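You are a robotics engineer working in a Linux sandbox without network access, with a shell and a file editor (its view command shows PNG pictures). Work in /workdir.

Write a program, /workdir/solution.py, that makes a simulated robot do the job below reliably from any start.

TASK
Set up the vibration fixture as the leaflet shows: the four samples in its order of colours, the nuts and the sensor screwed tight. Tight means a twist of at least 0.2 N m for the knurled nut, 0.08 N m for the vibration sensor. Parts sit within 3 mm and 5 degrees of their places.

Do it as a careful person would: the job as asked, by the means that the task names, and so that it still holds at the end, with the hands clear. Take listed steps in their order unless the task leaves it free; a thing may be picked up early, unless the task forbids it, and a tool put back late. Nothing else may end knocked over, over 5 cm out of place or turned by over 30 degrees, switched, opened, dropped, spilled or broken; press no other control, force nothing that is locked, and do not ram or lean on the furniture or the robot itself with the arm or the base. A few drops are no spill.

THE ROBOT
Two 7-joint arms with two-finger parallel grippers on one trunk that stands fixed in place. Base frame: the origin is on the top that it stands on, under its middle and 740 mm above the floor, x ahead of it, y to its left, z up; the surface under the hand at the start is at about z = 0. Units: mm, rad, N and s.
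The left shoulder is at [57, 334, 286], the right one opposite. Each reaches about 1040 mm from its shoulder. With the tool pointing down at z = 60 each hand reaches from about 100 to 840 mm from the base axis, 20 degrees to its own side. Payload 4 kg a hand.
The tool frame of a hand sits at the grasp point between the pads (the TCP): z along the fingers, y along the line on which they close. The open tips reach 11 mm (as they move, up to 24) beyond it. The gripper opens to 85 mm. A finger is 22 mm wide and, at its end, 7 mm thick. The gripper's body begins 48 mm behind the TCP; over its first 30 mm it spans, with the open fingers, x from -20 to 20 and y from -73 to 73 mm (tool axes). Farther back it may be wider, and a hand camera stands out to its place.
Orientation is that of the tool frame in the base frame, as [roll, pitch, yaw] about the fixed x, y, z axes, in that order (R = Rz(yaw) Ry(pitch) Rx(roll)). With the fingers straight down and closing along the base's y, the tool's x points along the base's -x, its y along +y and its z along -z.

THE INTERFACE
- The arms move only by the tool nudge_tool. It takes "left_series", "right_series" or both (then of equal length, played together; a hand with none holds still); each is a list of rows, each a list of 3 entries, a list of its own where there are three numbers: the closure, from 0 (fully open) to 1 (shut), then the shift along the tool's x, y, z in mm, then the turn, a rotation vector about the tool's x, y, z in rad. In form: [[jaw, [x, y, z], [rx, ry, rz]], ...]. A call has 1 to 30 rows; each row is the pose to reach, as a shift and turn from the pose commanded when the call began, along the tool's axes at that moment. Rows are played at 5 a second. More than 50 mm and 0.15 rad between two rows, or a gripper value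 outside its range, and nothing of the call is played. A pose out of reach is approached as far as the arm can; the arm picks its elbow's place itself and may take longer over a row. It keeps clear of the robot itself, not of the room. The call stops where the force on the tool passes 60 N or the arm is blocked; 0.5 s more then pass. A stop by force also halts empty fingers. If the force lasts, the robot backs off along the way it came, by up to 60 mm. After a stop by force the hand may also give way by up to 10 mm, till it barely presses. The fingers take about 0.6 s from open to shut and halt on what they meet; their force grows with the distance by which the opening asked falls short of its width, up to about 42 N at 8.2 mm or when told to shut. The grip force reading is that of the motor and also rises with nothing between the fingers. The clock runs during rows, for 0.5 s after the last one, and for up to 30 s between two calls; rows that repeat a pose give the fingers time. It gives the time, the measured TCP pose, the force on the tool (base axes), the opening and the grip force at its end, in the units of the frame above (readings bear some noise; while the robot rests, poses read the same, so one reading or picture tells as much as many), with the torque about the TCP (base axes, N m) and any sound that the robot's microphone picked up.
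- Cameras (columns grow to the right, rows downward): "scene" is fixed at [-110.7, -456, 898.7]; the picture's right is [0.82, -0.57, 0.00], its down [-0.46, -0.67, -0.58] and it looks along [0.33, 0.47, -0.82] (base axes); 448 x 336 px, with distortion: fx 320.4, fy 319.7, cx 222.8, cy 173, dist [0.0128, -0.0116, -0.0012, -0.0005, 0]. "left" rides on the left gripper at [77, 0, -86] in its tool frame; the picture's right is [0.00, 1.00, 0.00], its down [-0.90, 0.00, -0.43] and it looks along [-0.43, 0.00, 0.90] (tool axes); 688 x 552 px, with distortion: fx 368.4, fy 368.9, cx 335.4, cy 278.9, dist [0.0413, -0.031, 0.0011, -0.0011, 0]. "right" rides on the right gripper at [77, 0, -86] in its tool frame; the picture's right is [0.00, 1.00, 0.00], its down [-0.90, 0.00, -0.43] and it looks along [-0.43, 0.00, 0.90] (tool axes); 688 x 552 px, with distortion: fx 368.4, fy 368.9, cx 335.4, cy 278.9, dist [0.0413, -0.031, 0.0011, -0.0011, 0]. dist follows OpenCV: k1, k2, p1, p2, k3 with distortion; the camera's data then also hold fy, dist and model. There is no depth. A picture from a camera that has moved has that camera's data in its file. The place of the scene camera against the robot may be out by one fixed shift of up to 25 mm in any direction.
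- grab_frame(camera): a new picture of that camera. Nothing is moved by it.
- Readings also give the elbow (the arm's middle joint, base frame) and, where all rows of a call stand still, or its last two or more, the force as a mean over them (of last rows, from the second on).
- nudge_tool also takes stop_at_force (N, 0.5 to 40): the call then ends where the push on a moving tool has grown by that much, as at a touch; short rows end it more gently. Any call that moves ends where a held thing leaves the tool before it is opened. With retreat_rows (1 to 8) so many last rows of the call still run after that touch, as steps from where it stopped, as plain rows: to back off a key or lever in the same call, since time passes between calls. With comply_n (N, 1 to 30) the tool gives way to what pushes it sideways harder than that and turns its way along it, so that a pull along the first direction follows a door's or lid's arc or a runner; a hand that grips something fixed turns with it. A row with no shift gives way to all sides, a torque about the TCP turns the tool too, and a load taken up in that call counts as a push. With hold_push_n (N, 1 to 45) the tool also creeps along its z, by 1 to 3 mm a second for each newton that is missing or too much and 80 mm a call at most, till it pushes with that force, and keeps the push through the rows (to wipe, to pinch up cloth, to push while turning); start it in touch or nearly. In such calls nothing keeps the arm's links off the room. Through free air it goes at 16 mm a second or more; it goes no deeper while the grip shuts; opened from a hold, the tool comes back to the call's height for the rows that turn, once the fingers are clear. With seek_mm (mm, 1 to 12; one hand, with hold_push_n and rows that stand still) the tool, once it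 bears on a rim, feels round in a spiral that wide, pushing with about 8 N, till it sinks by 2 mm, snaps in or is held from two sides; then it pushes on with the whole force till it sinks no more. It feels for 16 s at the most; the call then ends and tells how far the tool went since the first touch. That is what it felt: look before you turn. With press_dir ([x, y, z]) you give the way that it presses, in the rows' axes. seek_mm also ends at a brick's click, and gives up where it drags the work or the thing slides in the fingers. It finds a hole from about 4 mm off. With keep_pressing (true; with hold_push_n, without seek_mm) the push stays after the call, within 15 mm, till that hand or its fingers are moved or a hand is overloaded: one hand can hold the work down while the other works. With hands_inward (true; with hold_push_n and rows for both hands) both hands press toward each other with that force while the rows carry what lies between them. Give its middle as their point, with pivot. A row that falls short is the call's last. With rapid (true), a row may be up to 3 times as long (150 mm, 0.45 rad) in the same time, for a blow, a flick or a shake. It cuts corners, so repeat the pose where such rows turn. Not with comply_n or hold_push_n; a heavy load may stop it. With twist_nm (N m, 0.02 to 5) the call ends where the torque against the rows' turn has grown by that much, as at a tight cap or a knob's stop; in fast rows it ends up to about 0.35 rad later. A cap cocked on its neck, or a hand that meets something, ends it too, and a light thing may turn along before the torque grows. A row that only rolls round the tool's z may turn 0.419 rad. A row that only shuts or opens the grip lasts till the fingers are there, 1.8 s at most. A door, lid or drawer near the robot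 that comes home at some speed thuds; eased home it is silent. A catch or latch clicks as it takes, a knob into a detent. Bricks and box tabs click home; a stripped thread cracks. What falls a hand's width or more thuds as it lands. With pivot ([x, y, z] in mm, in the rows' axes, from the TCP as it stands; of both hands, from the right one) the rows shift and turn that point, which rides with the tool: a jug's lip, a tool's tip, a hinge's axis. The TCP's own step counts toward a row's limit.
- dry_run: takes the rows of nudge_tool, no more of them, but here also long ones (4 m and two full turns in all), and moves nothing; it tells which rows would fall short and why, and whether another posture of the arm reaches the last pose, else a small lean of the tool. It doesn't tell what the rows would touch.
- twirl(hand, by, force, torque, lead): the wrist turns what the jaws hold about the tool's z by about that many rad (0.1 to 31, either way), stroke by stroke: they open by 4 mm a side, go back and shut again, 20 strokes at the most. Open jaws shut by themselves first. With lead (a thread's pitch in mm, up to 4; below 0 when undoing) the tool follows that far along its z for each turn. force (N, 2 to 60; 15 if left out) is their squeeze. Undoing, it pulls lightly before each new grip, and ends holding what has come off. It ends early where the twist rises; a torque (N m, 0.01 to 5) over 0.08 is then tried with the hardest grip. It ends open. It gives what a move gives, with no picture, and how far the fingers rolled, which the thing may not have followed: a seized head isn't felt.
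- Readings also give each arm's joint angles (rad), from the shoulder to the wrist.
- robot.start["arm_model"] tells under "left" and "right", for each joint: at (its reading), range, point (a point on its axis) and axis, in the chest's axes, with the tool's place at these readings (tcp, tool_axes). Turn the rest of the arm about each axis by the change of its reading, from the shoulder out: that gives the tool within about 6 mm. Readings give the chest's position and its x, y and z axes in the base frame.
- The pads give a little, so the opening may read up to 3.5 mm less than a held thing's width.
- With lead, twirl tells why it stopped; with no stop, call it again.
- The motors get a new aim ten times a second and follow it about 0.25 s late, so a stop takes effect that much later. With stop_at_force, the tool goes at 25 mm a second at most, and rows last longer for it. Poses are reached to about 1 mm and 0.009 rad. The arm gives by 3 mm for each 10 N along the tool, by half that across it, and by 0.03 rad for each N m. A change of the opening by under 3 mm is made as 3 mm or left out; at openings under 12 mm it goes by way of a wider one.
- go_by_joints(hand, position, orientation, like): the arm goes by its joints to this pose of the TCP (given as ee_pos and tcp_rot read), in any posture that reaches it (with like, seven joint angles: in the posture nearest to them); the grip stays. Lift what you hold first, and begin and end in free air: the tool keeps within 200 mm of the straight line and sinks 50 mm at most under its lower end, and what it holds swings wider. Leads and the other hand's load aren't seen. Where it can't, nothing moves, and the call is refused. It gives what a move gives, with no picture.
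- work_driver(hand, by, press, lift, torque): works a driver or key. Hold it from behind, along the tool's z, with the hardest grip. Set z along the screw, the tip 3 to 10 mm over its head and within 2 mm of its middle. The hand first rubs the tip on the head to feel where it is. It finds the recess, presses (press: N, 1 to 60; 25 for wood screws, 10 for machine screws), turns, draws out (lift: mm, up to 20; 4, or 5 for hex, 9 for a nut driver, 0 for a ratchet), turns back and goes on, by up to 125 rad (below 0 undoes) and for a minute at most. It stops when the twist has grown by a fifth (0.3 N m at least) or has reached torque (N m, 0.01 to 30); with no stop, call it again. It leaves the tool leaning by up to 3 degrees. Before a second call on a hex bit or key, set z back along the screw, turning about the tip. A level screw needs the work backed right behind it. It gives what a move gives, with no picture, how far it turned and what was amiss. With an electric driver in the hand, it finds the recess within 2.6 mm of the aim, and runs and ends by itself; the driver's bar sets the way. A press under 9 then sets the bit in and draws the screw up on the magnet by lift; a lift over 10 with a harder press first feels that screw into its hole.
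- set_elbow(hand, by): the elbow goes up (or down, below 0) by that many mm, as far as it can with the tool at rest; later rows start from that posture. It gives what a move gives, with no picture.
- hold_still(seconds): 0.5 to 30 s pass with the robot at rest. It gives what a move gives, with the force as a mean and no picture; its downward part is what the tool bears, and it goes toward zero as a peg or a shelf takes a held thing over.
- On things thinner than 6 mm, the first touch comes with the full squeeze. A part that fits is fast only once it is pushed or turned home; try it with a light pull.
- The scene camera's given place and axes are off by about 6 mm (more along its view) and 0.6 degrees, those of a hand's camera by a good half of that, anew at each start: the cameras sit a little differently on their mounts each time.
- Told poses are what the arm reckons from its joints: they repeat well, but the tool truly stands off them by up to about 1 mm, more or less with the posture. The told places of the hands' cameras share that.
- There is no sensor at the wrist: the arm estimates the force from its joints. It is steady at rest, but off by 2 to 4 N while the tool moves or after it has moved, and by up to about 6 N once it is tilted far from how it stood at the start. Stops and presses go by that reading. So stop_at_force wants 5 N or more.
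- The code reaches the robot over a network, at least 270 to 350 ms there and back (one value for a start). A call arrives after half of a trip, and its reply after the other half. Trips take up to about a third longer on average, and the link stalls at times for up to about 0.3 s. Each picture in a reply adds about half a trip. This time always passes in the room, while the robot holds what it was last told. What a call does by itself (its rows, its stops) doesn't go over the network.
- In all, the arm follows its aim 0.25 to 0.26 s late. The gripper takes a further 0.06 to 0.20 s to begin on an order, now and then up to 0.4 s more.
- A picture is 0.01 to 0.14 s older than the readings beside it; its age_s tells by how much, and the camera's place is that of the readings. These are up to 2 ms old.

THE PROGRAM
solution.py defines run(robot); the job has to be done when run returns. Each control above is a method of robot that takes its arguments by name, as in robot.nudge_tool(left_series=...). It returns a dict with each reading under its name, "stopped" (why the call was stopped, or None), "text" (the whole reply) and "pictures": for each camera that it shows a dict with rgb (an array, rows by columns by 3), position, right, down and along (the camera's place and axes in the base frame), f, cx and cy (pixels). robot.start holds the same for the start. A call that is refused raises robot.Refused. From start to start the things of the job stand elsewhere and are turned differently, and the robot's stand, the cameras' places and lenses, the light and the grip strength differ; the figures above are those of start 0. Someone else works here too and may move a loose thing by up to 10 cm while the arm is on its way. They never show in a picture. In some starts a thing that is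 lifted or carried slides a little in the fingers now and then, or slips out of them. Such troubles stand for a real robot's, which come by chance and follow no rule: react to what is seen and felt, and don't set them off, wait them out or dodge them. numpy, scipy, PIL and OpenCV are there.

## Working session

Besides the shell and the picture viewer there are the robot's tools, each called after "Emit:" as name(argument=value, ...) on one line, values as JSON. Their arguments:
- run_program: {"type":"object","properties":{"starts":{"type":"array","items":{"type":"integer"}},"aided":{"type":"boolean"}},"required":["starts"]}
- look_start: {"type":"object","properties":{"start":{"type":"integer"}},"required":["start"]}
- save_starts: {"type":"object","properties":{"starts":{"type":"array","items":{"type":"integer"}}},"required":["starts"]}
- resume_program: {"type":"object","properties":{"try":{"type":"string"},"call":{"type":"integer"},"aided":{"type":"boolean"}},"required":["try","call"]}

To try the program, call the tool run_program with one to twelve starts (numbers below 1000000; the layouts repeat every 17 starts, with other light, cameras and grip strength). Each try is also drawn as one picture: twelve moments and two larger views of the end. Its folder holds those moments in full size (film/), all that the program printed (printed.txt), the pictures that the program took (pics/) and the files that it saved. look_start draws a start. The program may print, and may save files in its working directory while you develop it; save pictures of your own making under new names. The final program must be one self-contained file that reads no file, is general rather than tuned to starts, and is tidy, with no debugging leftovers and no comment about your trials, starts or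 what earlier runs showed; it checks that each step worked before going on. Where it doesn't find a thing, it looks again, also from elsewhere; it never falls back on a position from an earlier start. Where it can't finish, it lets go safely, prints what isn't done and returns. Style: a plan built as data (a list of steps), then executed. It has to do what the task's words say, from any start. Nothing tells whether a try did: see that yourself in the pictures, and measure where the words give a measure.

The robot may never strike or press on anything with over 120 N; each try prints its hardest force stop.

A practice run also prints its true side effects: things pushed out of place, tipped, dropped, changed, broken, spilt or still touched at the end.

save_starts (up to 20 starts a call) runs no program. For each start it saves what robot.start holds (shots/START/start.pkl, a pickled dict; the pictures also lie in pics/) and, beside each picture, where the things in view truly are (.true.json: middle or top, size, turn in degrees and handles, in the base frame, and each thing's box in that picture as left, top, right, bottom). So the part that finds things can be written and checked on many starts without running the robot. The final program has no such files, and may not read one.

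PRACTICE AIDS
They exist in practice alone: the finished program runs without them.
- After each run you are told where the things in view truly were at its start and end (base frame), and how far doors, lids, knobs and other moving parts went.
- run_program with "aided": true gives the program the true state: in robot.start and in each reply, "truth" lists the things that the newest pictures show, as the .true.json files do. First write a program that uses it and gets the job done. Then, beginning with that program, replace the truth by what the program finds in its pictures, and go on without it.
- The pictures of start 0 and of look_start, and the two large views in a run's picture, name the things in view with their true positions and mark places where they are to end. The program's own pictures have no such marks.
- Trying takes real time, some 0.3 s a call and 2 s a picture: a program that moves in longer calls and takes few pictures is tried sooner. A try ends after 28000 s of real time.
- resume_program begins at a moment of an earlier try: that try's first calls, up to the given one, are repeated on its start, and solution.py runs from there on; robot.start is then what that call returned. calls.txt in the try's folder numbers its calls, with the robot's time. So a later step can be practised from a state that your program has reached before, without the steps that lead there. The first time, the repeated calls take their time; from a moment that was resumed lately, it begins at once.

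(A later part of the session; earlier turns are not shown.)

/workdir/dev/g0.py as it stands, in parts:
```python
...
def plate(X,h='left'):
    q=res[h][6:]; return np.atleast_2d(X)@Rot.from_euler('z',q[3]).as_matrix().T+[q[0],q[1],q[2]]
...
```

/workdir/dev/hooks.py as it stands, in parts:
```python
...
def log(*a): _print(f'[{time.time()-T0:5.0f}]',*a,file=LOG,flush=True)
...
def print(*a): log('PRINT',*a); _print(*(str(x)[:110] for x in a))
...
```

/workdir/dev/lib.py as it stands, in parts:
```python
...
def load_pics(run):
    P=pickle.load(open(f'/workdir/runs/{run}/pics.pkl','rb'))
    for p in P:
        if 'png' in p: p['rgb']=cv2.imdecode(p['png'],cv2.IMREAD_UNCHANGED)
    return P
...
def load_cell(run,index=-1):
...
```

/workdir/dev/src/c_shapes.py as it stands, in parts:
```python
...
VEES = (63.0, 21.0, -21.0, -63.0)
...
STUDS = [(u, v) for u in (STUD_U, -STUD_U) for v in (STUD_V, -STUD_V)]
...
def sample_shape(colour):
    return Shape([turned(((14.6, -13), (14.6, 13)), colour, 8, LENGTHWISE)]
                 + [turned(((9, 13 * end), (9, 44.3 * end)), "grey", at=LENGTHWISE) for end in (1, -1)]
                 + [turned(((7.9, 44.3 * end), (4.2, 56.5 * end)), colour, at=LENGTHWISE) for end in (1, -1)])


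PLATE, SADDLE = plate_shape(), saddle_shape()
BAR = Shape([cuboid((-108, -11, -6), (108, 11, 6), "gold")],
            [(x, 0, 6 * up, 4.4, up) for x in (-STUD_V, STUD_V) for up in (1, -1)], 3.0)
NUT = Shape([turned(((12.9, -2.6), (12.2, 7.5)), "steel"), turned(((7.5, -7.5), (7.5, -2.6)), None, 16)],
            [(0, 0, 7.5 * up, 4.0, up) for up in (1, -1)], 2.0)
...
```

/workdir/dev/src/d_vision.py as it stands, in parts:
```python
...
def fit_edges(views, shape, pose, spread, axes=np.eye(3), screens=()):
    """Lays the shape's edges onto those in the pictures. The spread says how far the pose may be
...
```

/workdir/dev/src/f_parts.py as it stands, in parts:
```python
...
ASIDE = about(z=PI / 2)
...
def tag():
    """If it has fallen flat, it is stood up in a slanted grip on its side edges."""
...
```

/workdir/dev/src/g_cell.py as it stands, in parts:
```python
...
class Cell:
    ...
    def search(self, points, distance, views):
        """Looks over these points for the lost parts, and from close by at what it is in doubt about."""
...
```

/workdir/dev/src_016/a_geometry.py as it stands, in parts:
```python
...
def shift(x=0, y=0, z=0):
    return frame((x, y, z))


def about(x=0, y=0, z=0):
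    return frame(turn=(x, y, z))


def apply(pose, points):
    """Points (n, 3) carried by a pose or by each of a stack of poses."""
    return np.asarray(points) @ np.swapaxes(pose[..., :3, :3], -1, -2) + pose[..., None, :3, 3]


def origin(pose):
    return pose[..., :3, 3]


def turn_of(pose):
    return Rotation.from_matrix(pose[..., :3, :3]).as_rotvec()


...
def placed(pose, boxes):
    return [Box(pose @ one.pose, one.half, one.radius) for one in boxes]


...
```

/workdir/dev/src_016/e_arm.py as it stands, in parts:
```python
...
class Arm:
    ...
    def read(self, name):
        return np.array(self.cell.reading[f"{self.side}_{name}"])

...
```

```bash
cd /workdir && python3 - <<'E'
exec(open('dev/lib.py').read())
P=load_pics('019_start16')
for col in ('red','blue','white','green'):
  last=None
  for i,p in enumerate(P):
    for t in p['truth'] or []:
        s=(t['centre'],t['yaw'],t['tilt'])
        if col in t['name'] and t['centre'][2]<45 and t['centre'][2]>30:
            if s!=last: print(col,i,p['tag'],*s)
            last=s; li=i
  print('last seen',li)
print([i for i,p in enumerate(P) if any('blue' in t['name'] for t in p['truth'] or [])])
E
grep -n "=== STEP\|PIC" runs/019_start16/log.txt | sed -n 55,100p | cut -c1-60 | paste - - - 
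```

```text
red 40 2 red sample [363.0, 151.0, 41.0] -135.0 0
red 51 3 blue sample [363.0, 152.0, 41.0] -135.0 1
red 64 5 green sample [363.0, 151.0, 41.0] -135.0 1
red 65 5 green sample [363.0, 152.0, 41.0] -135.0 1
red 140 12 nut [363.0, 152.0, 40.0] -135.0 3
red 141 12 nut [362.0, 152.0, 40.0] -135.0 8
last seen 204
blue 50 3 blue sample [333.0, 122.0, 41.0] -135.0 135
blue 58 4 white sample [333.0, 122.0, 41.0] -135.0 131
blue 64 5 green sample [333.0, 122.0, 41.0] -135.0 130
blue 139 12 nut [333.0, 122.0, 41.0] -135.0 128
blue 140 12 nut [331.0, 124.0, 41.0] -135.0 128
blue 145 13 nut [331.0, 124.0, 41.0] -135.0 127
blue 152 14 nut [331.0, 124.0, 40.0] -135.0 127
last seen 204
white 57 4 white sample [304.0, 92.0, 41.0] 45.0 0
white 140 12 nut [303.0, 93.0, 41.0] 45.0 7
white 141 12 nut [303.0, 92.0, 41.0] 45.0 7
white 146 13 nut [303.0, 92.0, 41.0] 45.0 8
white 157 15 nut [303.0, 92.0, 40.0] 45.0 7
last seen 204
green 64 5 green sample [274.0, 62.0, 41.0] -135.0 0
green 146 13 nut [274.0, 62.0, 41.0] -135.0 1
green 157 15 nut [274.0, 62.0, 40.0] -135.0 1
green 158 15 nut [274.0, 62.0, 40.0] -135.0 2
green 159 15 nut [274.0, 62.0, 40.0] -135.0 6
green 160 15 nut [274.0, 62.0, 40.0] -135.0 7
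last seen 204
[0, 1, 2, 3, 4, 5, 6, 7, 8, 9, 10, 11, 12, 13, 14, 15, 16, 17, 18, 19, 20, 21, 22, 23, 24, 25, 26, 27, 28, 29, 30, 31, 32, 33, 34, 35, 36, 37, 38, 39, 40, 41, 42, 43, 44, 45, 46, 47, 48, 49, 50, 51, 52, 53, 54, 55, 56, 57, 58, 59, 60, 61, 62, 63, 64, 65, 66, 67, 68, 69, 70, 71, 72, 73, 74, 75, 76, 77, 78, 79, 80, 81, 82, 83, 84, 85, 86, 87, 88, 89, 90, 91, 92, 93, 94, 95, 96, 97, 98, 99, 100, 101, 102, 103, 104, 105, 106, 107, 108, 109, 110, 111, 112, 113, 114, 115, 116, 117, 118, 119, 120, 121, 122, 123, 124, 125, 126, 127, 128, 129, 130, 131, 132, 133, 134, 135, 136, 137, 138, 139, 140, 141, 142, 143, 144, 145, 146, 147, 148, 149, 150, 151, 152, 153, 154, 155, 156, 157, 158, 159, 160, 161, 162, 163, 164, 165, 166, 167, 168, 169, 170, 171, 172, 173, 174, 175, 176, 177, 178, 179, 180, 181, 182, 183, 184, 185, 186, 187, 188, 189, 190, 191, 192, 193, 194, 195, 196, 197, 198, 199, 200, 201, 202, 203, 204]
281:[  398] 195 PIC 50 right	289:[  407] 200 PIC 51 right	293:[  407] === STEP 4 white sample call 200
297:[  413] 203 PIC 52 right	304:[  418] 206 PIC 53 right	308:[  427] 209 PIC 54 right
320:[  434] 212 PIC 55 right	333:[  437] 214 PIC 56 right	346:[  443] 217 PIC 57 right
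354:[  452] 222 PIC 58 right	358:[  452] === STEP 5 green sample call 222	365:[  466] 229 PIC 59 left
372:[  471] 232 PIC 60 left	376:[  477] 235 PIC 61 left	383:[  488] 239 PIC 62 left
390:[  490] 241 PIC 63 left	397:[  497] 244 PIC 64 left	405:[  503] 249 PIC 65 left
409:[  503] === STEP 6 bar call 249	413:[  507] 252 PIC 66 left	420:[  512] 255 PIC 67 left
424:[  517] 258 PIC 68 left	430:[  524] 261 PIC 69 left	436:[  526] 263 PIC 70 left
448:[  538] 270 PIC 71 left	452:[  538] === STEP 7 bar call 270	456:[  543] 273 PIC 72 left
463:[  547] 276 PIC 73 left	467:[  552] 279 PIC 74 left	473:[  559] 282 PIC 75 left
479:[  562] 284 PIC 76 left	491:[  573] 291 PIC 77 left	495:[  573] === STEP 8 nut call 291
499:[  577] 294 PIC 78 left	506:[  583] 297 PIC 79 left	510:[  587] 300 PIC 80 left
516:[  594] 303 PIC 81 left	522:[  596] 305 PIC 82 left	534:[  612] 313 PIC 83 left
544:[  628] 320 PIC 84 left	553:[  643] 326 PIC 85 left	561:[  656] 331 PIC 86 left
570:[  671] 337 PIC 87 left	579:[  686] 343 PIC 88 left	587:[  700] 348 PIC 89 left
597:[  716] 355 PIC 90 left		
```

```bash
cd /workdir && awk '/=== STEP 12 /,/=== STEP 14 /' runs/019_start16/log.txt | cut -c1-330 | grep -v "fit "; tail -5 runs/019_start16/printed.txt; ls runs/019_start16
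```

```text
[ 1101] === STEP 12 nut call 574
[ 1103] 576 nudge l5  t=1158 [408.9 150.4 124.5] F [-2.   2.6 -0.9] M [-0.29 -0.37  0.09] w 85.1 q  
[ 1104] 577 nudge l2  t=1160 [408.9 150.5 124.7] F [-3.  3. -1.] M [-0.34 -0.53  0.07] w 37.6 q  
[ 1105] 578 PIC 137 left
[ 1105]   HEIGHT 0.53 -> 0.81 range -0.2 4.0
[ 1106] 579 nudge l8 {'stop_at_force': 10.0} t=1163 [408.1 151.1  89.3] F [-2.1  1.7 -1.9] M [-0.11 -0.4  -0.03] w 37.6 q [1.03, 0.616, 0.805, 2.019, -0.641, 0.775, -1.665] 
[ 1107] 580 nudge l2  t=1164 [408.2 151.1  89.6] F [-2.2  1.7 -1.9] M [-0.14 -0.41 -0.04] w 34.4 q  
[ 1108] 581 nudge l2  t=1165 [408.1 150.8  89.5] F [-0.2  0.7 -0.2] M [-0.04 -0.16  0.05] w 34.4 q  
[ 1108] 582 PIC 138 left
[ 1108]   HEIGHT 0.81 -> 0.58 range -0.2 4.0
[ 1123] 583 twirl  {'hand': 'left', 'by': 3.0, 'force': 20, 'torque': 0.33, 'lead': 1.25} t=1175 [408.6 151.4  89.1] F [-0.7  0.3 -0.2] M [-0.04 -0.27 -0.03] w 38.7 q [0.374, 0.52, -0.129, 1.993, 0.103, 0.637, 0.398] fingers rolled: 3.002 strokes: 2
[ 1124] 584 nudge l2  t=1176 [408.6 151.4  89.2] F [-0.6  0.4 -0.3] M [-0.06 -0.24 -0.05] w 34.7 q  
[ 1126] 585 nudge l9  t=1180 [408.2 151.3  88.3] F [-0.6  1.6 -1. ] M [-0.11 -0.28  0.11] w 34.7 q [1.223, 0.791, 1.171, 2.028, -0.909, 0.977, -1.602] 
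[ 1127] 586 set_e  {'hand': 'left', 'by': 41.655039209738106} t=1182 [408.8 151.5  89.4] F [-0.8  2.3 -0.8] M [-0.26 -0.28  0.02] w 34.7 q [1.089, 0.654, 0.908, 2.021, -0.717, 0.819, -1.787] 
[ 1128] 587 PIC 139 left
[ 1128]   HEIGHT 0.58 -> 0.06 range -0.2 4.0
[ 1165] 588 twirl  {'hand': 'left', 'by': 3.0, 'force': 20, 'torque': 0.33, 'lead': 1.25} t=1198 [408.7 151.1  88.7] F [-2.  -0.3 -2.4] M [ 0.19 -0.41 -0.11] w 38.4 q [0.813, 0.545, 0.478, 2.007, -0.389, 0.684, -0.63] fingers rolled: 1.204 strokes: 3 stopped: the twist at the wrist rose to the torque asked for
[ 1166] 589 nudge l2  t=1199 [408.7 151.1  88.7] F [-2.1 -0.4 -2.4] M [ 0.22 -0.44 -0.11] w 35.2 q  
[ 1167] 590 nudge l5  t=1201 [408.4 150.7  88.3] F [-0.9  1.2  1.1] M [-0.02 -0.27  0.11] w 35.2 q  
[ 1168] 591 set_e  {'hand': 'left', 'by': 58.62909619187349} t=1203 [408.4 151.1  88.7] F [-2.8  2.9 -1. ] M [-0.36 -0.5   0.03] w 35.2 q [1.079, 0.649, 0.885, 2.018, -0.698, 0.813, -1.81] 
[ 1169] 592 PIC 140 left
[ 1169]   HEIGHT 0.06 -> -0.11 range -0.2 4.0
[ 1210] 593 twirl  {'hand': 'left', 'by': 3.0, 'force': 20, 'torque': 0.33, 'lead': 1.25} t=1227 [409.2 151.4  87.7] F [-0.7  0.9 -1.4] M [ 0.02 -0.17 -0.17] w 38.4 q [0.749, 0.536, 0.393, 2.004, -0.328, 0.668, -0.508] fingers rolled: 1.361 strokes: 4 stopped: the twist at the wrist rose to the torque asked for
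[ 1210] 594 nudge l2  t=1228 [409.2 151.4  87.7] F [-0.8  0.8 -1.5] M [ 0.04 -0.14 -0.15] w 35.2 q  
[ 1212] 595 nudge l6  t=1230 [409.3 151.1  87.8] F [-1.6  1.7 -0.9] M [-0.09 -0.28  0.03] w 35.2 q  
[ 1213] 596 set_e  {'hand': 'left', 'by': 47.87835585938501} t=1232 [409.3 151.2  87.9] F [1.2 2.  0.2] M [-0.18  0.11  0.03] w 35.2 q [1.077, 0.654, 0.892, 2.018, -0.712, 0.817, -1.794] 
[ 1214] 597 PIC 141 left
[ 1214]   HEIGHT -0.11 -> -0.23 range -0.2 4.0
[ 1214] 598 nudge l1  t=1234 [408.  151.2  88.8] F [-1.3  1.9 -1.1] M [-0.19 -0.22  0.01] w 35.2 q  
[ 1214] > leave 
[ 1215] 599 nudge l3 {'stop_at_force': 15} t=1235 [407.8 151.5 102.3] F [-2.1  3.2 -0.8] M [-0.34 -0.28 -0.03] w 35.2 q  
[ 1216] 600 nudge l2  t=1236 [408.3 151.5 135.2] F [-2.9  1.6 -1.6] M [-0.04 -0.5   0.04] w 35.2 q  
[ 1217] 601 nudge l2  t=1238 [408.3 151.4 135.2] F [-3.2  1.5 -1.8] M [-0.02 -0.55  0.02] w 85.1 q  
[ 1218] 602 PIC 142 left
[ 1218] === STEP 13 nut call 602
[ 1219] 604 nudge l7  t=1241 [271.8  15.3 125.1] F [0.3 0.6 0.1] M [0.07 0.12 0.  ] w 85.1 q [1.541, 0.497, 0.78, 2.023, -0.483, 0.806, -1.785] 
[ 1220] 605 nudge l2  t=1243 [272.1  15.8 125.1] F [ 0.2  1.5 -1.7] M [-0.04  0.07  0.  ] w 38.4 q  
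[ 1221] 606 PIC 143 left
[ 1221]   HEIGHT 0.74 -> 0.80 range -0.2 4.0
[ 1223] 607 nudge l8 {'stop_at_force': 10.0} t=1246 [272.8  15.1  89.8] F [-1.2  1.1  0.3] M [-0.05 -0.33  0.09] w 38.4 q [1.482, 0.571, 0.714, 2.051, -0.559, 0.724, -1.721] 
[ 1224] 608 nudge l2  t=1247 [272.8  14.8  89.6] F [-1.3  1.2  0.3] M [-0.06 -0.32  0.1 ] w 35.2 q  
[ 1224] 609 nudge l2  t=1248 [272.7  14.9  89.9] F [-0.2  0.  -0.9] M [ 0.11 -0.13  0.04] w 35.2 q  
[ 1225] 610 PIC 144 left
[ 1225]   HEIGHT 0.80 -> 0.65 range -0.2 4.0
[ 1246] 611 twirl  {'hand': 'left', 'by': 3.0, 'force': 20, 'torque': 0.33, 'lead': 1.25} t=1258 [272.6  15.3  89.3] F [-0.5  2.6 -0.8] M [-0.25 -0.03  0.01] w 38.4 q [0.789, 0.513, -0.251, 2.03, 0.213, 0.623, 0.311] fingers rolled: 3.002 strokes: 2
[ 1247] 612 nudge l2  t=1260 [272.7  15.3  89.3] F [-0.5  2.6 -0.8] M [-0.25 -0.05 -0.02] w 35.2 q  
[ 1249] 613 nudge l9  t=1263 [273.2  15.7  88.5] F [-0.5  0.4 -0.6] M [-0.03 -0.24  0.02] w 35.2 q [1.761, 0.803, 1.227, 2.068, -0.942, 0.991, -1.538] 
[ 1250] 614 set_e  {'hand': 'left', 'by': 77.83990000319261} t=1266 [273.4  15.7  88.7] F [-0.8  3.5 -0.3] M [-0.48 -0.21 -0.02] w 35.2 q [1.368, 0.532, 0.548, 2.054, -0.44, 0.667, -2.044] 
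[ 1251] 615 PIC 145 left
[ 1251]   HEIGHT 0.65 -> -0.03 range -0.2 4.0
[ 1274] 616 twirl  {'hand': 'left', 'by': 3.0, 'force': 20, 'torque': 0.33, 'lead': 1.25} t=1277 [272.7  15.2  88.2] F [-1.7  0.9 -0.6] M [ 0.01 -0.32  0.05] w 38.4 q [0.717, 0.532, -0.354, 2.021, 0.302, 0.642, 0.22] fingers rolled: 3.002 strokes: 2
[ 1275] 617 nudge l2  t=1278 [272.8  15.2  88.3] F [-1.8  0.9 -0.5] M [ 0.01 -0.34  0.06] w 34.4 q  
[ 1277] 618 nudge l9  t=1281 [272.7  15.2  88. ] F [-1.4  0.6  0.7] M [-0.01 -0.31  0.04] w 34.4 q [1.763, 0.812, 1.232, 2.065, -0.946, 1.004, -1.536] 
[ 1278] 619 set_e  {'hand': 'left', 'by': 80.00416378916668} t=1284 [272.9  15.1  88.2] F [-3.6  3.7  0.3] M [-0.37 -0.55 -0.12] w 34.4 q [1.344, 0.529, 0.51, 2.051, -0.412, 0.663, -2.072] 
[ 1279] 620 PIC 146 left
[ 1279]   HEIGHT -0.03 -> -0.16 range -0.2 4.0
[ 1280] 621 nudge l1  t=1285 [272.4  15.1  89.2] F [-0.5  2.6 -2.6] M [-0.2  -0.09 -0.12] w 34.4 q  
[ 1298] 622 twirl  {'hand': 'left', 'by': 3.0, 'force': 20, 'torque': 0.33, 'lead': 1.25} t=1297 [272.7  14.9  89. ] F [-1.7  1.1 -1.6] M [-0.03 -0.23  0.03] w 38.4 q [1.34, 0.527, 0.506, 2.051, -0.408, 0.661, -2.058] fingers rolled: 0.017 strokes: 2 stopped: the twist at the wrist rose to the torque asked for
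[ 1299] 623 nudge l2  t=1299 [272.7  14.9  89. ] F [-1.6  1.1 -1.7] M [-0.03 -0.21  0.01] w 34.4 q  
[ 1300] 624 nudge l2  t=1300 [272.8  14.9  89. ] F [-1.2  0.9 -1.3] M [-0.01 -0.16  0.01] w 34.4 q  
[ 1301] 625 PIC 147 left
[ 1301]   HEIGHT -0.16 -> -0.20 range -0.2 4.0
[ 1321] 626 twirl  {'hand': 'left', 'by': 3.0, 'force': 20, 'torque': 0.26, 'lead': 1.25} t=1312 [272.7  14.8  88.9] F [-0.9  1.8 -4.3] M [-0.22 -0.16 -0.06] w 38.4 q [1.34, 0.525, 0.506, 2.053, -0.41, 0.66, -2.063] fingers rolled: 0.0 strokes: 2 stopped: the twist at the wrist rose to the torque asked for
[ 1322] 627 nudge l2  t=1313 [272.7  14.8  88.9] F [-0.9  1.7 -4.3] M [-0.2  -0.12 -0.04] w 34.4 q  
[ 1322] 628 nudge l2  t=1314 [272.7  14.8  88.9] F [-1.1  2.8 -2. ] M [-0.37 -0.15 -0.07] w 34.4 q  
[ 1323] 629 PIC 148 left
[ 1323]   HEIGHT -0.20 -> -0.14 range -0.2 4.0
[ 1323] > leave 
[ 1325] 630 nudge l3 {'stop_at_force': 15} t=1317 [272.4  15.4 102.9] F [-0.6  1.8 -1.7] M [-0.25 -0.17 -0.08] w 34.4 q  
[ 1325] 631 nudge l2  t=1318 [272.3  15.4 135. ] F [-1.6 -0.5 -2.9] M [ 0.06 -0.32 -0.13] w 34.4 q  
[ 1326] 632 nudge l2  t=1320 [272.4  15.2 134.7] F [-1.5 -0.5 -2.8] M [ 0.04 -0.3  -0.12] w 85.1 q  
[ 1327] 633 PIC 149 left
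[ 1327] === STEP 14 nut call 633
Mishap: the right arm stopped in row 6 (right hand): the held thing left the tool; the commanded pose is now t
ALL DONE
calls.txt
cell.pkl
film
film.png
fits.pkl
log.txt
pics
pics.pkl
printed.txt
solution.py
states.pkl
```

```bash
cd /workdir && cat > dev/ev_samples.py <<'E'
exec(open('dev/lib.py').read())
for run in sys.argv[1:]:
    c,V=load_cell(run); S=pickle.load(open(f'/workdir/runs/{run}/states.pkl','rb')); cols=S[0]['colours']
    print(run)
    for col,v in zip(cols,VEES):
        sh=sample_shape(col); home=c.plate@shift(0,v,22.7); row=[]
        others=[b for w in VEES if w!=v for b in placed(c.plate@shift(0,w,22.7),sh.boxes)]+[b for u in (32,-32) for b in placed(c.plate@shift(u,0,37.7)@ASIDE,BAR.boxes)]+[b for u,w in STUDS for b in placed(c.plate@shift(u,w,51),NUT.boxes)]
        tr=[(int(w.tag.split()[0]),apply(inv(c.plate),[t['centre']])[0][0],t['tilt']) for w in V if w and w.tag for t in w.truth or [] if col+' mated' in t['name'] and 35<t['centre'][2]<45 and norm(np.array(t['centre'])-origin(home))<15]
        by={}
        for k,u,tl in tr: by[k]=(u,tl)
        print('  ',col.ljust(6),' '.join(f'{k}:{u:+.1f}/{tl}' for k,(u,tl) in by.items() if k in(5,7,11,12,13,14,15,19)))
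E
python3 dev/ev_samples.py 019_start1 019_start5 019_start7 019_start15 019_start16 017_start2 017_start3
```

```text
019_start1
   red    5:+0.6/1 7:+0.6/2 11:+0.6/3 12:-0.4/8 13:-0.4/8 14:-0.4/8 15:-0.4/7 19:-0.4/7
   blue   5:-1.3/0 7:-1.3/0 11:-1.3/0 12:-1.3/5 13:-1.3/8 14:-1.3/8 15:-1.3/8 19:-1.3/8
   white  5:-0.2/3 7:-0.2/4 11:-0.2/5 12:-0.2/8 13:-0.2/8 14:-1.2/8 15:-1.2/8 19:-1.2/8
   green  5:-0.1/0 7:-0.1/0 11:-0.1/0 12:-0.1/6 13:-0.1/8 14:-0.1/8 15:-0.1/8 19:-0.1/8
019_start5
   red    5:+1.1/1 7:+1.1/1 11:+1.1/1 12:+0.1/8 13:+0.1/8 14:+0.1/8 15:+0.1/8 19:+0.1/8
   blue   5:-0.0/0 7:-0.0/0 11:-0.0/0 12:-1.0/6 13:-1.0/7 14:-1.0/7 15:-1.0/7 19:-1.0/7
   white  5:-0.1/3 7:-0.1/4 11:-0.1/4 12:-0.1/7 13:-0.1/7 14:-0.1/7 15:-0.1/7 19:-0.1/7
   green  5:-0.2/0 7:-0.2/0 11:-0.2/0 12:-0.2/0 13:-0.2/1 14:-0.2/1 15:-0.2/8 19:-0.2/8
019_start7
   red    5:+0.0/1 7:+1.0/1 11:+1.0/1 12:+1.0/8 13:+1.0/8 14:+1.0/8 15:+1.0/8 19:+1.0/8
   blue   5:+0.2/0 7:+0.2/0 11:+0.2/0 12:+0.2/8 13:+0.2/7 14:+0.2/7 15:+0.2/7 19:+0.2/7
   white  5:+0.4/5 7:+0.4/5 11:+0.4/7 12:+0.4/8 13:+0.4/7 14:+0.4/7 15:+0.4/7 19:+0.4/7
   green  5:+0.7/0 7:+0.7/0 11:+0.7/0 12:+0.7/8 13:+0.7/8 14:+0.7/8 15:+0.7/8 19:+0.7/8
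019_start15
   red    5:+1.3/1 7:+1.3/1 11:+1.3/1 12:-0.7/8 13:-0.7/8 14:-0.7/8 15:-0.7/8 19:-0.7/8
   blue   5:+0.3/1 7:+0.3/1 11:+0.3/1 12:-0.7/1 13:-0.7/9 14:-0.7/8 15:-0.7/8 19:-0.7/8
   white  5:+0.2/6 7:+0.2/7 11:+0.2/7 12:+0.2/7 13:+0.2/9 14:+0.2/8 15:+0.2/8 19:+0.2/8
   green  5:+0.2/0 7:+0.2/0 11:+0.2/0 12:-0.8/0 13:-0.8/0 14:-0.8/0 15:-0.8/8 19:-0.8/8
019_start16
   red    5:-0.2/1 7:-0.2/1 11:-0.2/1 12:-1.0/8 13:-1.0/8 14:-1.0/8 15:-1.0/8 19:-1.0/8
   blue   5:-0.2/130 7:-0.2/130 11:-0.2/130 12:-3.1/128 13:-3.1/127 14:-3.1/127 15:-3.1/127 19:-3.1/127
   white  5:+0.5/0 7:+0.5/0 11:+0.5/0 12:-0.2/7 13:-0.2/8 14:-0.2/8 15:-0.2/7 19:-0.2/7
   green  5:+0.5/0 7:+0.5/0 11:+0.5/0 12:+0.5/0 13:+0.5/1 14:+0.5/1 15:+0.5/7 19:+0.5/7
017_start2
   red    5:-1.4/0 7:-1.4/0 11:-1.4/4 12:-1.5/7 13:-1.5/7 14:-1.5/7 15:-1.5/7 19:-1.5/7
   blue   5:-1.5/0 7:-1.5/0 11:-1.5/3 12:-1.5/7 13:-1.5/7 14:-1.5/7 15:-1.5/7 19:-1.5/7
   white  5:-0.5/0 7:-0.5/1 11:-0.5/1 12:-0.5/3 13:-0.5/8 14:-0.5/8 15:-0.5/8 19:-0.5/8
   green  5:-0.5/0 7:-0.5/1 11:-0.5/1 12:-0.5/5 13:-0.5/7 14:-0.5/7 15:-0.5/7 19:-0.5/7
017_start3
   red    5:+0.7/2 7:+0.7/2 11:+0.7/2 12:-0.3/8 13:-0.3/8 14:-0.3/8 15:-0.3/8 19:-0.3/8
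   blue   5:-0.1/3 7:-0.1/4 11:-0.1/4 12:-0.1/8 13:-0.1/7 14:-0.1/7 15:-0.1/7 19:-0.1/7
   white  5:-0.9/10 7:-0.9/9 11:-0.9/9 12:-0.9/8 13:-0.9/7 14:-0.9/7 15:-0.9/7 19:-0.9/7
   green  5:-0.7/0 7:-0.7/1 11:-0.7/1 12:-0.7/0 13:-0.7/1 14:-1.7/8 15:-1.7/8 19:-1.7/8
```

```bash
cd /workdir && cat > dev/ev_samples2.py <<'E'
exec(open('dev/lib.py').read())
for run in sys.argv[1:]:
    c,V=load_cell(run); S=pickle.load(open(f'/workdir/runs/{run}/states.pkl','rb')); cols=S[0]['colours']
    print(run)
    top=[b for u in (32,-32) for b in placed(c.plate@shift(u,0,37.7)@ASIDE,BAR.boxes)+placed(c.plate@shift(u,0,10)@ASIDE,SADDLE.boxes)]+[b for u,w in STUDS for b in placed(c.plate@shift(u,w,51),NUT.boxes)]
    for i,w in enumerate(V):
        if not w.tag or not 11<=int(w.tag.split()[0])<=15: continue
        if int(w.tag.split()[0])==11 and V[i+1].tag==w.tag: continue
        allb=[b for v in VEES for b in placed(c.plate@shift(0,v,22.7),sample_shape('red').boxes)]
        plate,sp=fit_edges([w],PLATE,c.plate,(1.2,1.2,0.6,0.003,0.003,0.008),c.plate[:3,:3],top+allb); row=[]
        for col,v in zip(cols,VEES):
            sh=sample_shape(col); home=plate@shift(0,v,22.7)@about(x=0.13)
            others=[b for x in VEES if x!=v for b in placed(c.plate@shift(0,x,22.7),sh.boxes)]
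            p,s=fit_edges([w],sh,home,(2.5,0.2,0.1,0.1,0.002,0.002),plate[:3,:3],others+top)
            row.append(f'{origin(inv(plate)@p)[0]:+.1f}({s:.1f})' if s>0.4 else '    -    ')
        print('  ',i,w.tag,w.call,*row)
E
python3 dev/ev_samples2.py 019_start16 019_start15
```

```text
019_start16
   136 11 nut 574 -0.5(1.0) -1.1(0.9) -0.0(0.8) -0.0(0.8)
   137 12 nut 578 -0.6(0.9) -0.9(0.9) +0.2(0.9) +0.4(0.9)
   138 12 nut 582 -0.4(0.8) -0.7(0.8) +0.4(1.0)     -    
   139 12 nut 587 -0.8(0.8) -1.1(0.8) +0.2(1.0)     -    
   140 12 nut 592 -0.9(0.9) -3.4(0.8) -0.8(0.9)     -    
   141 12 nut 597 -1.2(0.8) -3.4(0.8) -0.8(1.0)     -    
   142 12 nut 602 -1.2(0.9) -3.5(0.8) -1.0(0.9) +0.3(0.9)
   143 13 nut 606     -     -3.3(0.7) -1.0(0.9) +0.2(0.9)
   144 13 nut 610     -     -3.3(0.9) -1.0(1.0) +0.1(0.9)
   145 13 nut 615     -     -3.5(1.0) -1.1(0.7) +0.1(0.9)
   146 13 nut 620     -     -3.4(1.0) -1.0(0.7) +0.1(0.9)
   147 13 nut 625     -     -3.5(1.0) -1.0(0.8) +0.0(0.9)
   148 13 nut 629     -     -3.4(1.0) -1.0(0.7) +0.1(0.9)
   149 13 nut 633     -     -3.3(0.9) -1.0(0.9) -0.1(0.9)
   150 14 nut 637 -1.0(0.7) -4.4(0.8) -1.6(0.8) -0.6(0.8)
   151 14 nut 641 -0.7(0.8) -4.2(0.6) -1.8(0.6)     -    
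   152 14 nut 646 -1.0(0.7) -4.4(0.6) -1.8(0.6)     -    
   153 14 nut 651 -1.0(0.7) -4.4(0.6) -1.6(0.6)     -    
   154 14 nut 656 -1.2(0.7) -3.2(0.7) -1.7(0.8) +0.1(0.8)
   155 15 nut 660     -     -3.4(0.8) -1.1(0.8) -0.1(0.8)
   156 15 nut 664     -     -3.7(1.0) -1.3(0.7) -0.2(0.8)
   157 15 nut 668     -     -3.8(1.0) -1.4(0.8) -0.3(0.8)
   158 15 nut 672     -     -3.8(1.0) -1.4(0.8) -0.4(0.8)
   159 15 nut 678     -     -3.8(1.0) -1.4(0.8) -0.4(0.8)
   160 15 nut 683     -     -3.8(1.0) -1.5(0.6) -0.4(0.8)
   161 15 nut 688 -1.1(0.7) -3.6(0.9) -1.2(0.9) -0.2(0.8)
019_start15
   146 11 nut 680 +0.8(0.6) +0.1(1.0) +0.5(0.6) -0.1(1.0)
   147 12 nut 684 +0.8(0.8) -0.3(0.8)     -         -    
   148 12 nut 688 +0.8(0.8) -0.0(1.0) -0.3(1.0)     -    
   149 12 nut 693 +0.7(0.8) -0.2(1.0) -0.3(1.0)     -    
   150 12 nut 698 -0.7(0.6) -0.9(0.9) -0.3(1.0)     -    
   151 12 nut 703 -0.8(0.6) -1.0(0.9) -0.3(1.0)     -    
   152 12 nut 708 -1.0(0.6) -1.1(0.9) -0.3(1.0)     -    
   153 12 nut 712 -0.9(0.6) -1.1(1.0) -0.3(1.0)     -    
   154 12 nut 716 -1.0(0.5) -1.0(0.9) +0.3(0.9) -0.8(1.0)
   155 13 nut 720 -0.6(0.8) -0.9(0.9) +0.2(0.8) -0.7(0.9)
   156 13 nut 724     -     -0.6(0.8) +0.3(0.8) -0.6(0.9)
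   157 13 nut 729     -     -0.6(0.9) +0.4(0.8) -0.7(0.9)
   158 13 nut 734     -     -0.6(0.5) +0.5(0.8) -0.6(0.9)
   159 13 nut 739     -     -0.7(0.5) +0.5(0.8) -0.5(0.8)
   160 13 nut 744     -     -0.8(0.5) +0.4(0.7) -0.5(0.9)
   161 13 nut 748     -     -0.6(0.5) +0.5(0.8) -0.6(0.9)
   162 13 nut 753 -0.8(0.8) -0.9(0.6) +0.3(0.8) -0.8(0.8)
   163 14 nut 757 -1.1(1.0) -1.0(0.9) -0.3(0.6)     -    
   164 14 nut 761 -0.9(1.0) -1.0(0.8)     -         -    
   165 14 nut 766 -0.9(1.0) -1.0(0.9)     -         -    
   166 14 nut 772 -1.0(1.0) -0.9(0.8)     -         -    
   167 14 nut 777 -1.1(1.0) -1.1(0.9)     -         -    
   168 14 nut 782 -1.1(1.0) -1.1(0.9)     -         -    
   169 14 nut 787 -1.1(1.0) -1.1(0.9)     -         -    
   170 14 nut 791 -1.1(1.0) -1.2(0.9)     -         -    
   171 14 nut 795 -1.3(1.0) -1.2(1.0) -0.0(0.8) -1.0(1.0)
   172 15 nut 800 -1.2(1.0) -1.0(0.6) +0.5(0.5) -0.9(0.9)
   173 15 nut 804     -     -1.1(0.6) +0.4(0.6) -1.0(1.0)
   174 15 nut 810     -     -1.2(0.7) +0.4(0.6) -1.0(1.0)
   175 15 nut 815     -     -1.3(0.6) +0.3(0.6) -1.0(1.0)
   176 15 nut 821     -     -1.2(0.6) +0.4(0.6) -1.0(1.0)
   177 15 nut 826     -     -1.2(0.5) +0.4(0.6) -1.1(1.0)
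   178 15 nut 830     -     -1.2(0.6) +0.3(0.6) -1.1(1.0)
   179 15 nut 834 -1.3(0.9) -1.3(0.6) +0.3(0.6) -1.1(0.9)
```

```bash
cd /workdir && cat > dev/ev_bars.py <<'E'
exec(open('dev/lib.py').read())
for run in sys.argv[1:]:
    c,V=load_cell(run); S=pickle.load(open(f'/workdir/runs/{run}/states.pkl','rb')); cols=S[0]['colours']
    print(run)
    nuts=[b for u,w in STUDS for b in placed(c.plate@shift(u,w,51),NUT.boxes)]
    bars=[b for u in (32,-32) for b in placed(c.plate@shift(u,0,37.7)@ASIDE,BAR.boxes)]
    sad=[b for u in (32,-32) for b in placed(c.plate@shift(u,0,10)@ASIDE,SADDLE.boxes)]
    allb=[b for v in VEES for b in placed(c.plate@shift(0,v,22.7),sample_shape('red').boxes)]
    for i,w in enumerate(V):
        if not w.tag or not 12<=int(w.tag.split()[0])<=13: continue
        plate,sp=fit_edges([w],PLATE,c.plate,(1.2,1.2,0.6,0.003,0.003,0.008),c.plate[:3,:3],nuts+bars+sad+allb); row=[]
        for u in (32,-32):
            home=plate@shift(u,0,37.7)@ASIDE
            p,s=fit_edges([w],BAR,home,(1,0.5,0.2,0.003,0.02,0.01),plate[:3,:3],nuts)
            e=apply(inv(plate)@p,[(96,0,0),(-96,0,0)])-[(u,96,37.7),(u,-96,37.7)]
            row.append(f'{e[0].round(1)} {e[1].round(1)} roll {np.degrees(turn_of(inv(home)@p)[0]):+.1f} ({s:.1f})')
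        print('  ',i,w.tag,w.call,*row, [(t['centre'],t['yaw'],t['tilt']) for t in w.truth if 'clamp' in t['name']])
E
python3 dev/ev_bars.py 019_start16 019_start15; cat runs/019_start16/calls.txt | sed -n 583,594p | cut -c1-200
```

```text
019_start16
   137 12 nut 578 [-1.   0.4 -0. ] [-1.   0.4 -0. ] roll -0.2 (0.9) [ 0.8  0.2 -0. ] [ 0.4  0.2 -0. ] roll +0.0 (1.0) [([296.0, 128.0, 56.0], -135.0, 0), ([340.0, 84.0, 56.0], -135.0, 0)]
   138 12 nut 582 [-1.1  0.3 -0. ] [-0.9  0.3 -0. ] roll -1.0 (0.9) [ 0.6  0.1 -0. ] [ 0.5  0.1 -0. ] roll +0.5 (0.9) [([296.0, 128.0, 56.0], -135.0, 0), ([340.0, 84.0, 56.0], -135.0, 0)]
   139 12 nut 587 [-0.   0.4 -0. ] [0.9 0.4 0. ] roll -0.7 (0.9) [0.9 0.2 0. ] [1.1 0.2 0. ] roll +0.4 (1.0) [([296.0, 128.0, 56.0], -135.0, 0), ([341.0, 83.0, 56.0], -135.0, 0)]
   140 12 nut 592 [-0.1  0.6 -0.1] [0.3 0.6 0. ] roll -0.8 (0.9) [ 0.6  0.5 -0. ] [-0.5  0.5 -0. ] roll +0.4 (0.9) [([296.0, 129.0, 56.0], -135.0, 0), ([342.0, 84.0, 56.0], -135.0, 0)]
   141 12 nut 597 [-0.6 -0.2 -0. ] [ 0.2 -0.2  0. ] roll -0.8 (0.6) [ 0.5  0.4 -0.1] [-0.5  0.4  0. ] roll +0.2 (1.0) [([296.0, 129.0, 56.0], -135.0, 0), ([341.0, 84.0, 56.0], -135.0, 0)]
   142 12 nut 602 [-0.6 -0.  -0.1] [-0. -0. -0.] roll -0.2 (0.8) [ 0.5  0.3 -0. ] [-0.8  0.3 -0. ] roll +0.2 (0.9) [([296.0, 129.0, 56.0], -135.0, 0), ([341.0, 84.0, 56.0], -135.0, 0)]
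   143 13 nut 606 [-0.3  0.  -0. ] [-0.1  0.  -0.1] roll +0.2 (1.0) [ 0.6 -0.  -0. ] [-0.7  0.  -0. ] roll -0.6 (0.9) [([296.0, 129.0, 56.0], -135.0, 0), ([341.0, 84.0, 56.0], -135.0, 0)]
   144 13 nut 610 [-0.3  0.2 -0.1] [-0.1  0.2 -0.2] roll -0.3 (1.0) [ 0.6 -0.  -0. ] [-0.8  0.  -0. ] roll +1.4 (1.0) [([296.0, 129.0, 56.0], -135.0, 0), ([341.0, 84.0, 56.0], -135.0, 0)]
   145 13 nut 615 [-0.6  0.2 -0.1] [-0.7  0.2 -0.3] roll +0.1 (0.8) [ 0.7 -0.  -0. ] [-0.9  0.  -0. ] roll +1.4 (1.0) [([296.0, 129.0, 56.0], -135.0, 0), ([341.0, 84.0, 55.0], -135.0, 0)]
   146 13 nut 620 [-0.5  0.2 -0.1] [-0.8  0.2 -0.3] roll +0.2 (0.8) [ 0.9 -0.  -0. ] [-0.9  0.  -0. ] roll +1.5 (1.0) [([296.0, 129.0, 56.0], -135.0, 0), ([341.0, 84.0, 55.0], -135.0, 0)]
   147 13 nut 625 [-0.6  0.2 -0.1] [-0.8  0.2 -0.3] roll +0.1 (0.8) [ 0.9 -0.  -0. ] [-1.   0.  -0.1] roll +1.6 (1.0) [([296.0, 129.0, 56.0], -135.0, 0), ([341.0, 84.0, 55.0], -135.0, 0)]
   148 13 nut 629 [-0.3  0.1 -0.1] [-0.8  0.1 -0.3] roll -0.1 (0.8) [ 0.8 -0.  -0. ] [-0.9  0.  -0. ] roll +1.4 (1.0) [([296.0, 129.0, 56.0], -135.0, 0), ([341.0, 84.0, 55.0], -135.0, 0)]
   149 13 nut 633 [-0.3  0.  -0.1] [-0.9  0.  -0.1] roll -0.2 (0.5) [ 0.6 -0.  -0. ] [-0.9  0.  -0. ] roll +1.0 (1.0) [([296.0, 129.0, 56.0], -135.0, 0), ([341.0, 84.0, 55.0], -135.0, 0)]
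019_start15
   147 12 nut 684 [0.7 0.3 0. ] [ 0.6  0.3 -0. ] roll -0.6 (1.0) [ 1.1  0.1 -0.1] [ 0.7  0.1 -0. ] roll -0.0 (1.0) [([219.0, -100.0, 56.0], 90.0, 0), ([283.0, -100.0, 56.0], 90.0, 0)]
   148 12 nut 688 [ 0.8  0.3 -0. ] [ 0.1  0.3 -0. ] roll -0.1 (1.0) [ 1.1  0.3 -0.1] [0.6 0.3 0. ] roll +0.4 (1.0) [([219.0, -100.0, 56.0], 90.0, 0), ([283.0, -100.0, 56.0], 90.0, 0)]
   149 12 nut 693 [ 1.2  0.4 -0.1] [0.2 0.4 0. ] roll +0.0 (1.0) [ 0.9  0.2 -0.1] [0.5 0.2 0. ] roll +0.5 (1.0) [([219.0, -100.0, 56.0], 90.0, 0), ([283.0, -100.0, 56.0], 90.0, 0)]
   150 12 nut 698 [ 0.4  1.1 -0.2] [-0.5  1.1  0.1] roll -0.1 (1.0) [ 1.2  0.1 -0.1] [0.4 0.1 0. ] roll +0.5 (1.0) [([219.0, -100.0, 56.0], 90.0, 0), ([282.0, -99.0, 56.0], 90.0, 0)]
   151 12 nut 703 [-0.   1.1 -0.2] [-0.4  1.1  0.1] roll -0.1 (1.0) [ 1.2 -0.1 -0. ] [ 0.4 -0.1  0. ] roll +0.5 (1.0) [([219.0, -100.0, 56.0], 90.0, 0), ([282.0, -99.0, 56.0], 90.0, 0)]
   152 12 nut 708 [-0.1  1.  -0.2] [-0.5  1.   0.1] roll -0.3 (1.0) [ 1.2 -0.  -0. ] [ 0.4 -0.   0. ] roll +0.5 (1.0) [([219.0, -100.0, 56.0], 90.0, 0), ([282.0, -99.0, 56.0], 90.0, 0)]
   153 12 nut 712 [-0.   1.  -0.2] [-0.6  1.   0.1] roll -0.3 (1.0) [ 1.2 -0.1 -0. ] [ 0.4 -0.1  0. ] roll +0.4 (1.0) [([219.0, -100.0, 56.0], 90.0, 0), ([282.0, -99.0, 56.0], 90.0, 0)]
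   154 12 nut 716 [-0.3  0.9 -0.1] [0.1 0.9 0.1] roll -0.7 (0.9) [ 1.2 -0.1 -0.1] [ 0.7 -0.1 -0.1] roll -0.3 (1.0) [([219.0, -100.0, 56.0], 90.0, 0), ([282.0, -99.0, 56.0], 90.0, 0)]
   155 13 nut 720 [-0.2  0.1 -0. ] [0.2 0.1 0.1] roll -0.7 (1.0) [ 1.2 -0.  -0.1] [ 0.7 -0.  -0.1] roll +0.4 (1.0) [([219.0, -100.0, 56.0], 90.0, 0), ([282.0, -99.0, 56.0], 90.0, 0)]
   156 13 nut 724 [ 0.2  0.1 -0. ] [0.2 0.1 0. ] roll -0.2 (1.0) [ 1.4 -0.  -0.1] [ 0.7 -0.  -0.1] roll +0.6 (1.0) [([219.0, -100.0, 56.0], 90.0, 0), ([282.0, -99.0, 56.0], 90.0, 0)]
   157 13 nut 729 [ 0.3  0.  -0.1] [-0.5  0.  -0.1] roll -1.1 (1.0) [ 1.4 -0.  -0.1] [ 0.7 -0.  -0.1] roll +0.5 (1.0) [([219.0, -100.0, 56.0], 90.0, 0), ([282.0, -99.0, 55.0], 90.0, 0)]
   158 13 nut 734 [ 0.3  0.  -0.1] [-0.2  0.  -0. ] roll +0.2 (1.0) [ 1.4 -0.  -0.1] [ 0.8 -0.  -0.1] roll +0.7 (1.0) [([219.0, -100.0, 56.0], 90.0, 0), ([282.0, -99.0, 55.0], 90.0, 0)]
   159 13 nut 739 [ 0.1  0.  -0. ] [-0.2  0.  -0.1] roll +0.3 (0.5) [ 1.3 -0.  -0.1] [ 0.7 -0.  -0.1] roll +0.6 (1.0) [([219.0, -100.0, 56.0], 90.0, 0), ([282.0, -99.0, 55.0], 90.0, 0)]
   160 13 nut 744 [ 0.3  0.  -0.1] [-0.1  0.  -0.1] roll +0.2 (1.0) [ 1.4 -0.  -0.1] [ 0.8 -0.  -0.1] roll +0.7 (1.0) [([219.0, -100.0, 56.0], 90.0, 0), ([282.0, -99.0, 55.0], 90.0, 0)]
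   161 13 nut 748 [ 0.2  0.  -0.1] [-0.1  0.  -0.1] roll +0.1 (0.5) [ 1.4 -0.  -0.1] [ 0.8 -0.  -0.1] roll +0.7 (1.0) [([219.0, -100.0, 56.0], 90.0, 0), ([282.0, -99.0, 55.0], 90.0, 0)]
   162 13 nut 753 [-0.1  0.  -0. ] [-0.2  0.   0. ] roll -0.2 (1.0) [ 1.4  0.2 -0.1] [ 0.7  0.2 -0.1] roll +0.2 (1.0) [([219.0, -100.0, 56.0], 90.0, 0), ([282.0, -99.0, 55.0], 90.0, 0)]
583 1175.2 s twirl
584 1176.5 s nudge_tool
585 1179.9 s nudge_tool
586 1181.5 s set_elbow
587 1181.9 s grab_frame
588 1197.5 s twirl
589 1198.7 s nudge_tool
590 1200.8 s nudge_tool
591 1202.6 s set_elbow
592 1203.0 s grab_frame
593 1226.9 s twirl
594 1228.2 s nudge_tool
```

```bash
cd /workdir && cat > dev/ev_tight.py <<'E'
import sys,re
for run in sys.argv[1:]:
    out={};k=None
    for l in open(f'/workdir/runs/{run}/log.txt'):
        m=re.search(r'=== STEP (\d+)',l)
        if m: k=int(m[1])
        if k in (12,13,14,15,18):
            m=re.search(r'HEIGHT \S+ -> (\S+)',l)
            if m: out.setdefault(k,[]).append(m[1])
            m=re.search(r'twirl.*rolled: (\S+) strokes: (\d+)(.*)',l)
            if m: out.setdefault(k,[]).append(f"[{float(m[1]):.1f}/{m[2]}{'T' if 'torque asked' in m[3] else 'r' if 'stopped' in m[3] else ''}]")
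    print(run)
    for k,v in out.items(): print('  ',k,*v)
E
python3 dev/ev_tight.py 019_start1 019_start5 019_start7 019_start15 019_start16 017_start2 017_start3
```

```text
019_start1
   12 0.81 0.70 [3.0/2] 0.18 [0.3/2T] 0.12 [0.0/2T] 0.07
   13 0.45 0.47 [3.0/2] 0.04 [0.4/2T] 0.06 [0.0/2T] 0.09
   14 0.60 0.62 [2.4/3T] 0.09 [3.0/2] 0.06 [3.0/3] 0.12 [0.0/2T] 0.03 [3.0/2] 0.06 [3.0/2] 0.11 [3.0/2] 0.07 [3.0/2] 0.05 [0.0/2T] 0.08 [0.0/2T] 0.05
   15 0.58 0.62 [2.6/3T] 0.19 [0.0/2T] 0.12
   18 0.50 0.68 [3.0/2] 0.46 [3.0/2] 0.01 [2.0/3T] -0.26 [0.0/2T] -0.30
019_start5
   12 0.54 0.69 [3.0/2] 0.07 [3.0/2] -0.25 [0.0/2T] -0.25 [0.0/2T] -0.23
   13 0.52 0.81 [3.0/2] 0.28 [3.0/2] 0.03 [0.0/2T] 0.03 [0.0/2T] -0.03
   14 0.78 0.63 [3.0/2] 0.08 [1.6/3T] -0.35 [0.3/2T] -0.30
   15 0.53 0.68 [3.0/2] 0.19 [3.0/2] 0.05 [2.4/4T] 0.03 [0.0/2T] 0.01
   18 0.04 0.45 [3.0/2] 0.18 [3.0/2] -0.17 [3.0/2] -0.52 [0.2/2T] -0.54 [0.2/2T] -0.51
019_start7
   12 0.24 0.16 [2.7/3T] -0.12 [3.0/2] -0.26 [0.0/2T] -0.38 [0.0/2T] -0.37
   13 -0.33 -0.13 [3.0/2] -0.30 [0.4/2T] -0.37 [0.4/2T] -0.39
   14 0.87 0.69 [3.0/2] 0.17 [0.9/2T] 0.03 [0.0/2T] 0.01
   15 0.80 0.78 [3.0/2] 0.18 [2.7/6T] 0.19 [3.0/5] 0.17 [1.3/4T] 0.20 [0.0/2T] 0.22
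   18 -0.06 0.66 [3.0/2] 0.28 [1.7/3T] 0.16 [0.3/2T] 0.12
019_start15
   12 0.75 0.53 [3.0/2] -0.12 [3.0/2] -0.28 [3.0/2] -0.37 [0.0/2T] -0.34 [0.0/2T] -0.36
   13 1.09 0.83 [3.0/2] 0.17 [3.0/2] -0.02 [3.0/2] -0.16 [0.0/2T] -0.18 [0.2/2T] -0.16
   14 0.85 0.34 [3.0/2] -0.28 [3.0/5] -0.64 [3.0/3] -0.60 [3.0/3] -0.68 [0.0/2T] -0.67 [0.0/2T] -0.62
   15 0.58 0.67 [3.0/2] 0.13 [3.0/2] 0.03 [3.0/2] -0.01 [0.0/2T] 0.04 [0.0/2T] -0.00
   18 0.03 0.28 [3.0/2] 0.01 [0.4/2T] 0.05 [0.3/2T] 0.01
019_start16
   12 0.81 0.58 [3.0/2] 0.06 [1.2/3T] -0.11 [1.4/4T] -0.23
   13 0.80 0.65 [3.0/2] -0.03 [3.0/2] -0.16 [0.0/2T] -0.20 [0.0/2T] -0.14
   14 1.00 0.63 [2.3/3T] 0.02 [0.0/2T] 0.03
   15 0.76 0.60 [3.0/2] -0.00 [3.0/2] -0.19 [0.3/2T] -0.27 [0.0/2T] -0.33
   18 0.20 0.44 [3.0/2] 0.08 [3.0/2] -0.27 [0.4/2T] -0.27 [0.2/2T] -0.28
017_start2
   12 0.85 0.79 [3.0/2] -1.29 [3.0/2] 1.73 [0.0/2T] 0.09 [0.2/2T] 0.13
   13 0.77 0.73 [3.0/2] 0.19 [3.0/2] -0.03 [3.0/2] 0.02 [0.4/2T] -0.09 [0.4/2T] 0.02
   14 0.90 0.17 [2.0/3T] -0.39 [1.0/2T] -0.39
   15 0.65 0.60 [3.0/2] 0.03 [0.4/2T] 0.01 [3.0/3] 0.07 [1.5/4T] -0.00 [0.0/2T] -0.01
   18 0.34 0.70 [3.0/2] 0.37 [3.0/2] 0.14 [1.2/3T] -0.02 [0.2/2T] 0.00
017_start3
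   12 0.58 0.56 [3.0/2] 0.03 [3.0/2] -0.21 [0.3/2T] -0.23 [0.3/2T] -0.19
   13 0.44 0.58 [3.0/2] 0.13 [0.3/2T] 0.10 [0.4/2T] 0.26
   14 0.72 0.56 [3.0/2] 0.02 [3.0/2] -0.22 [3.0/5] -0.25 [0.0/2T] -0.25 [0.4/2T] -0.24
   15 0.55 0.54 [3.0/2] 0.02 [3.0/3] 0.01 [3.0/2] 0.04 [0.0/2T] 0.00 [0.0/2T] 0.01
   18 0.62 0.40 [3.0/2] -0.01 [2.4/3T] -0.00 [0.3/2T] 0.05
```

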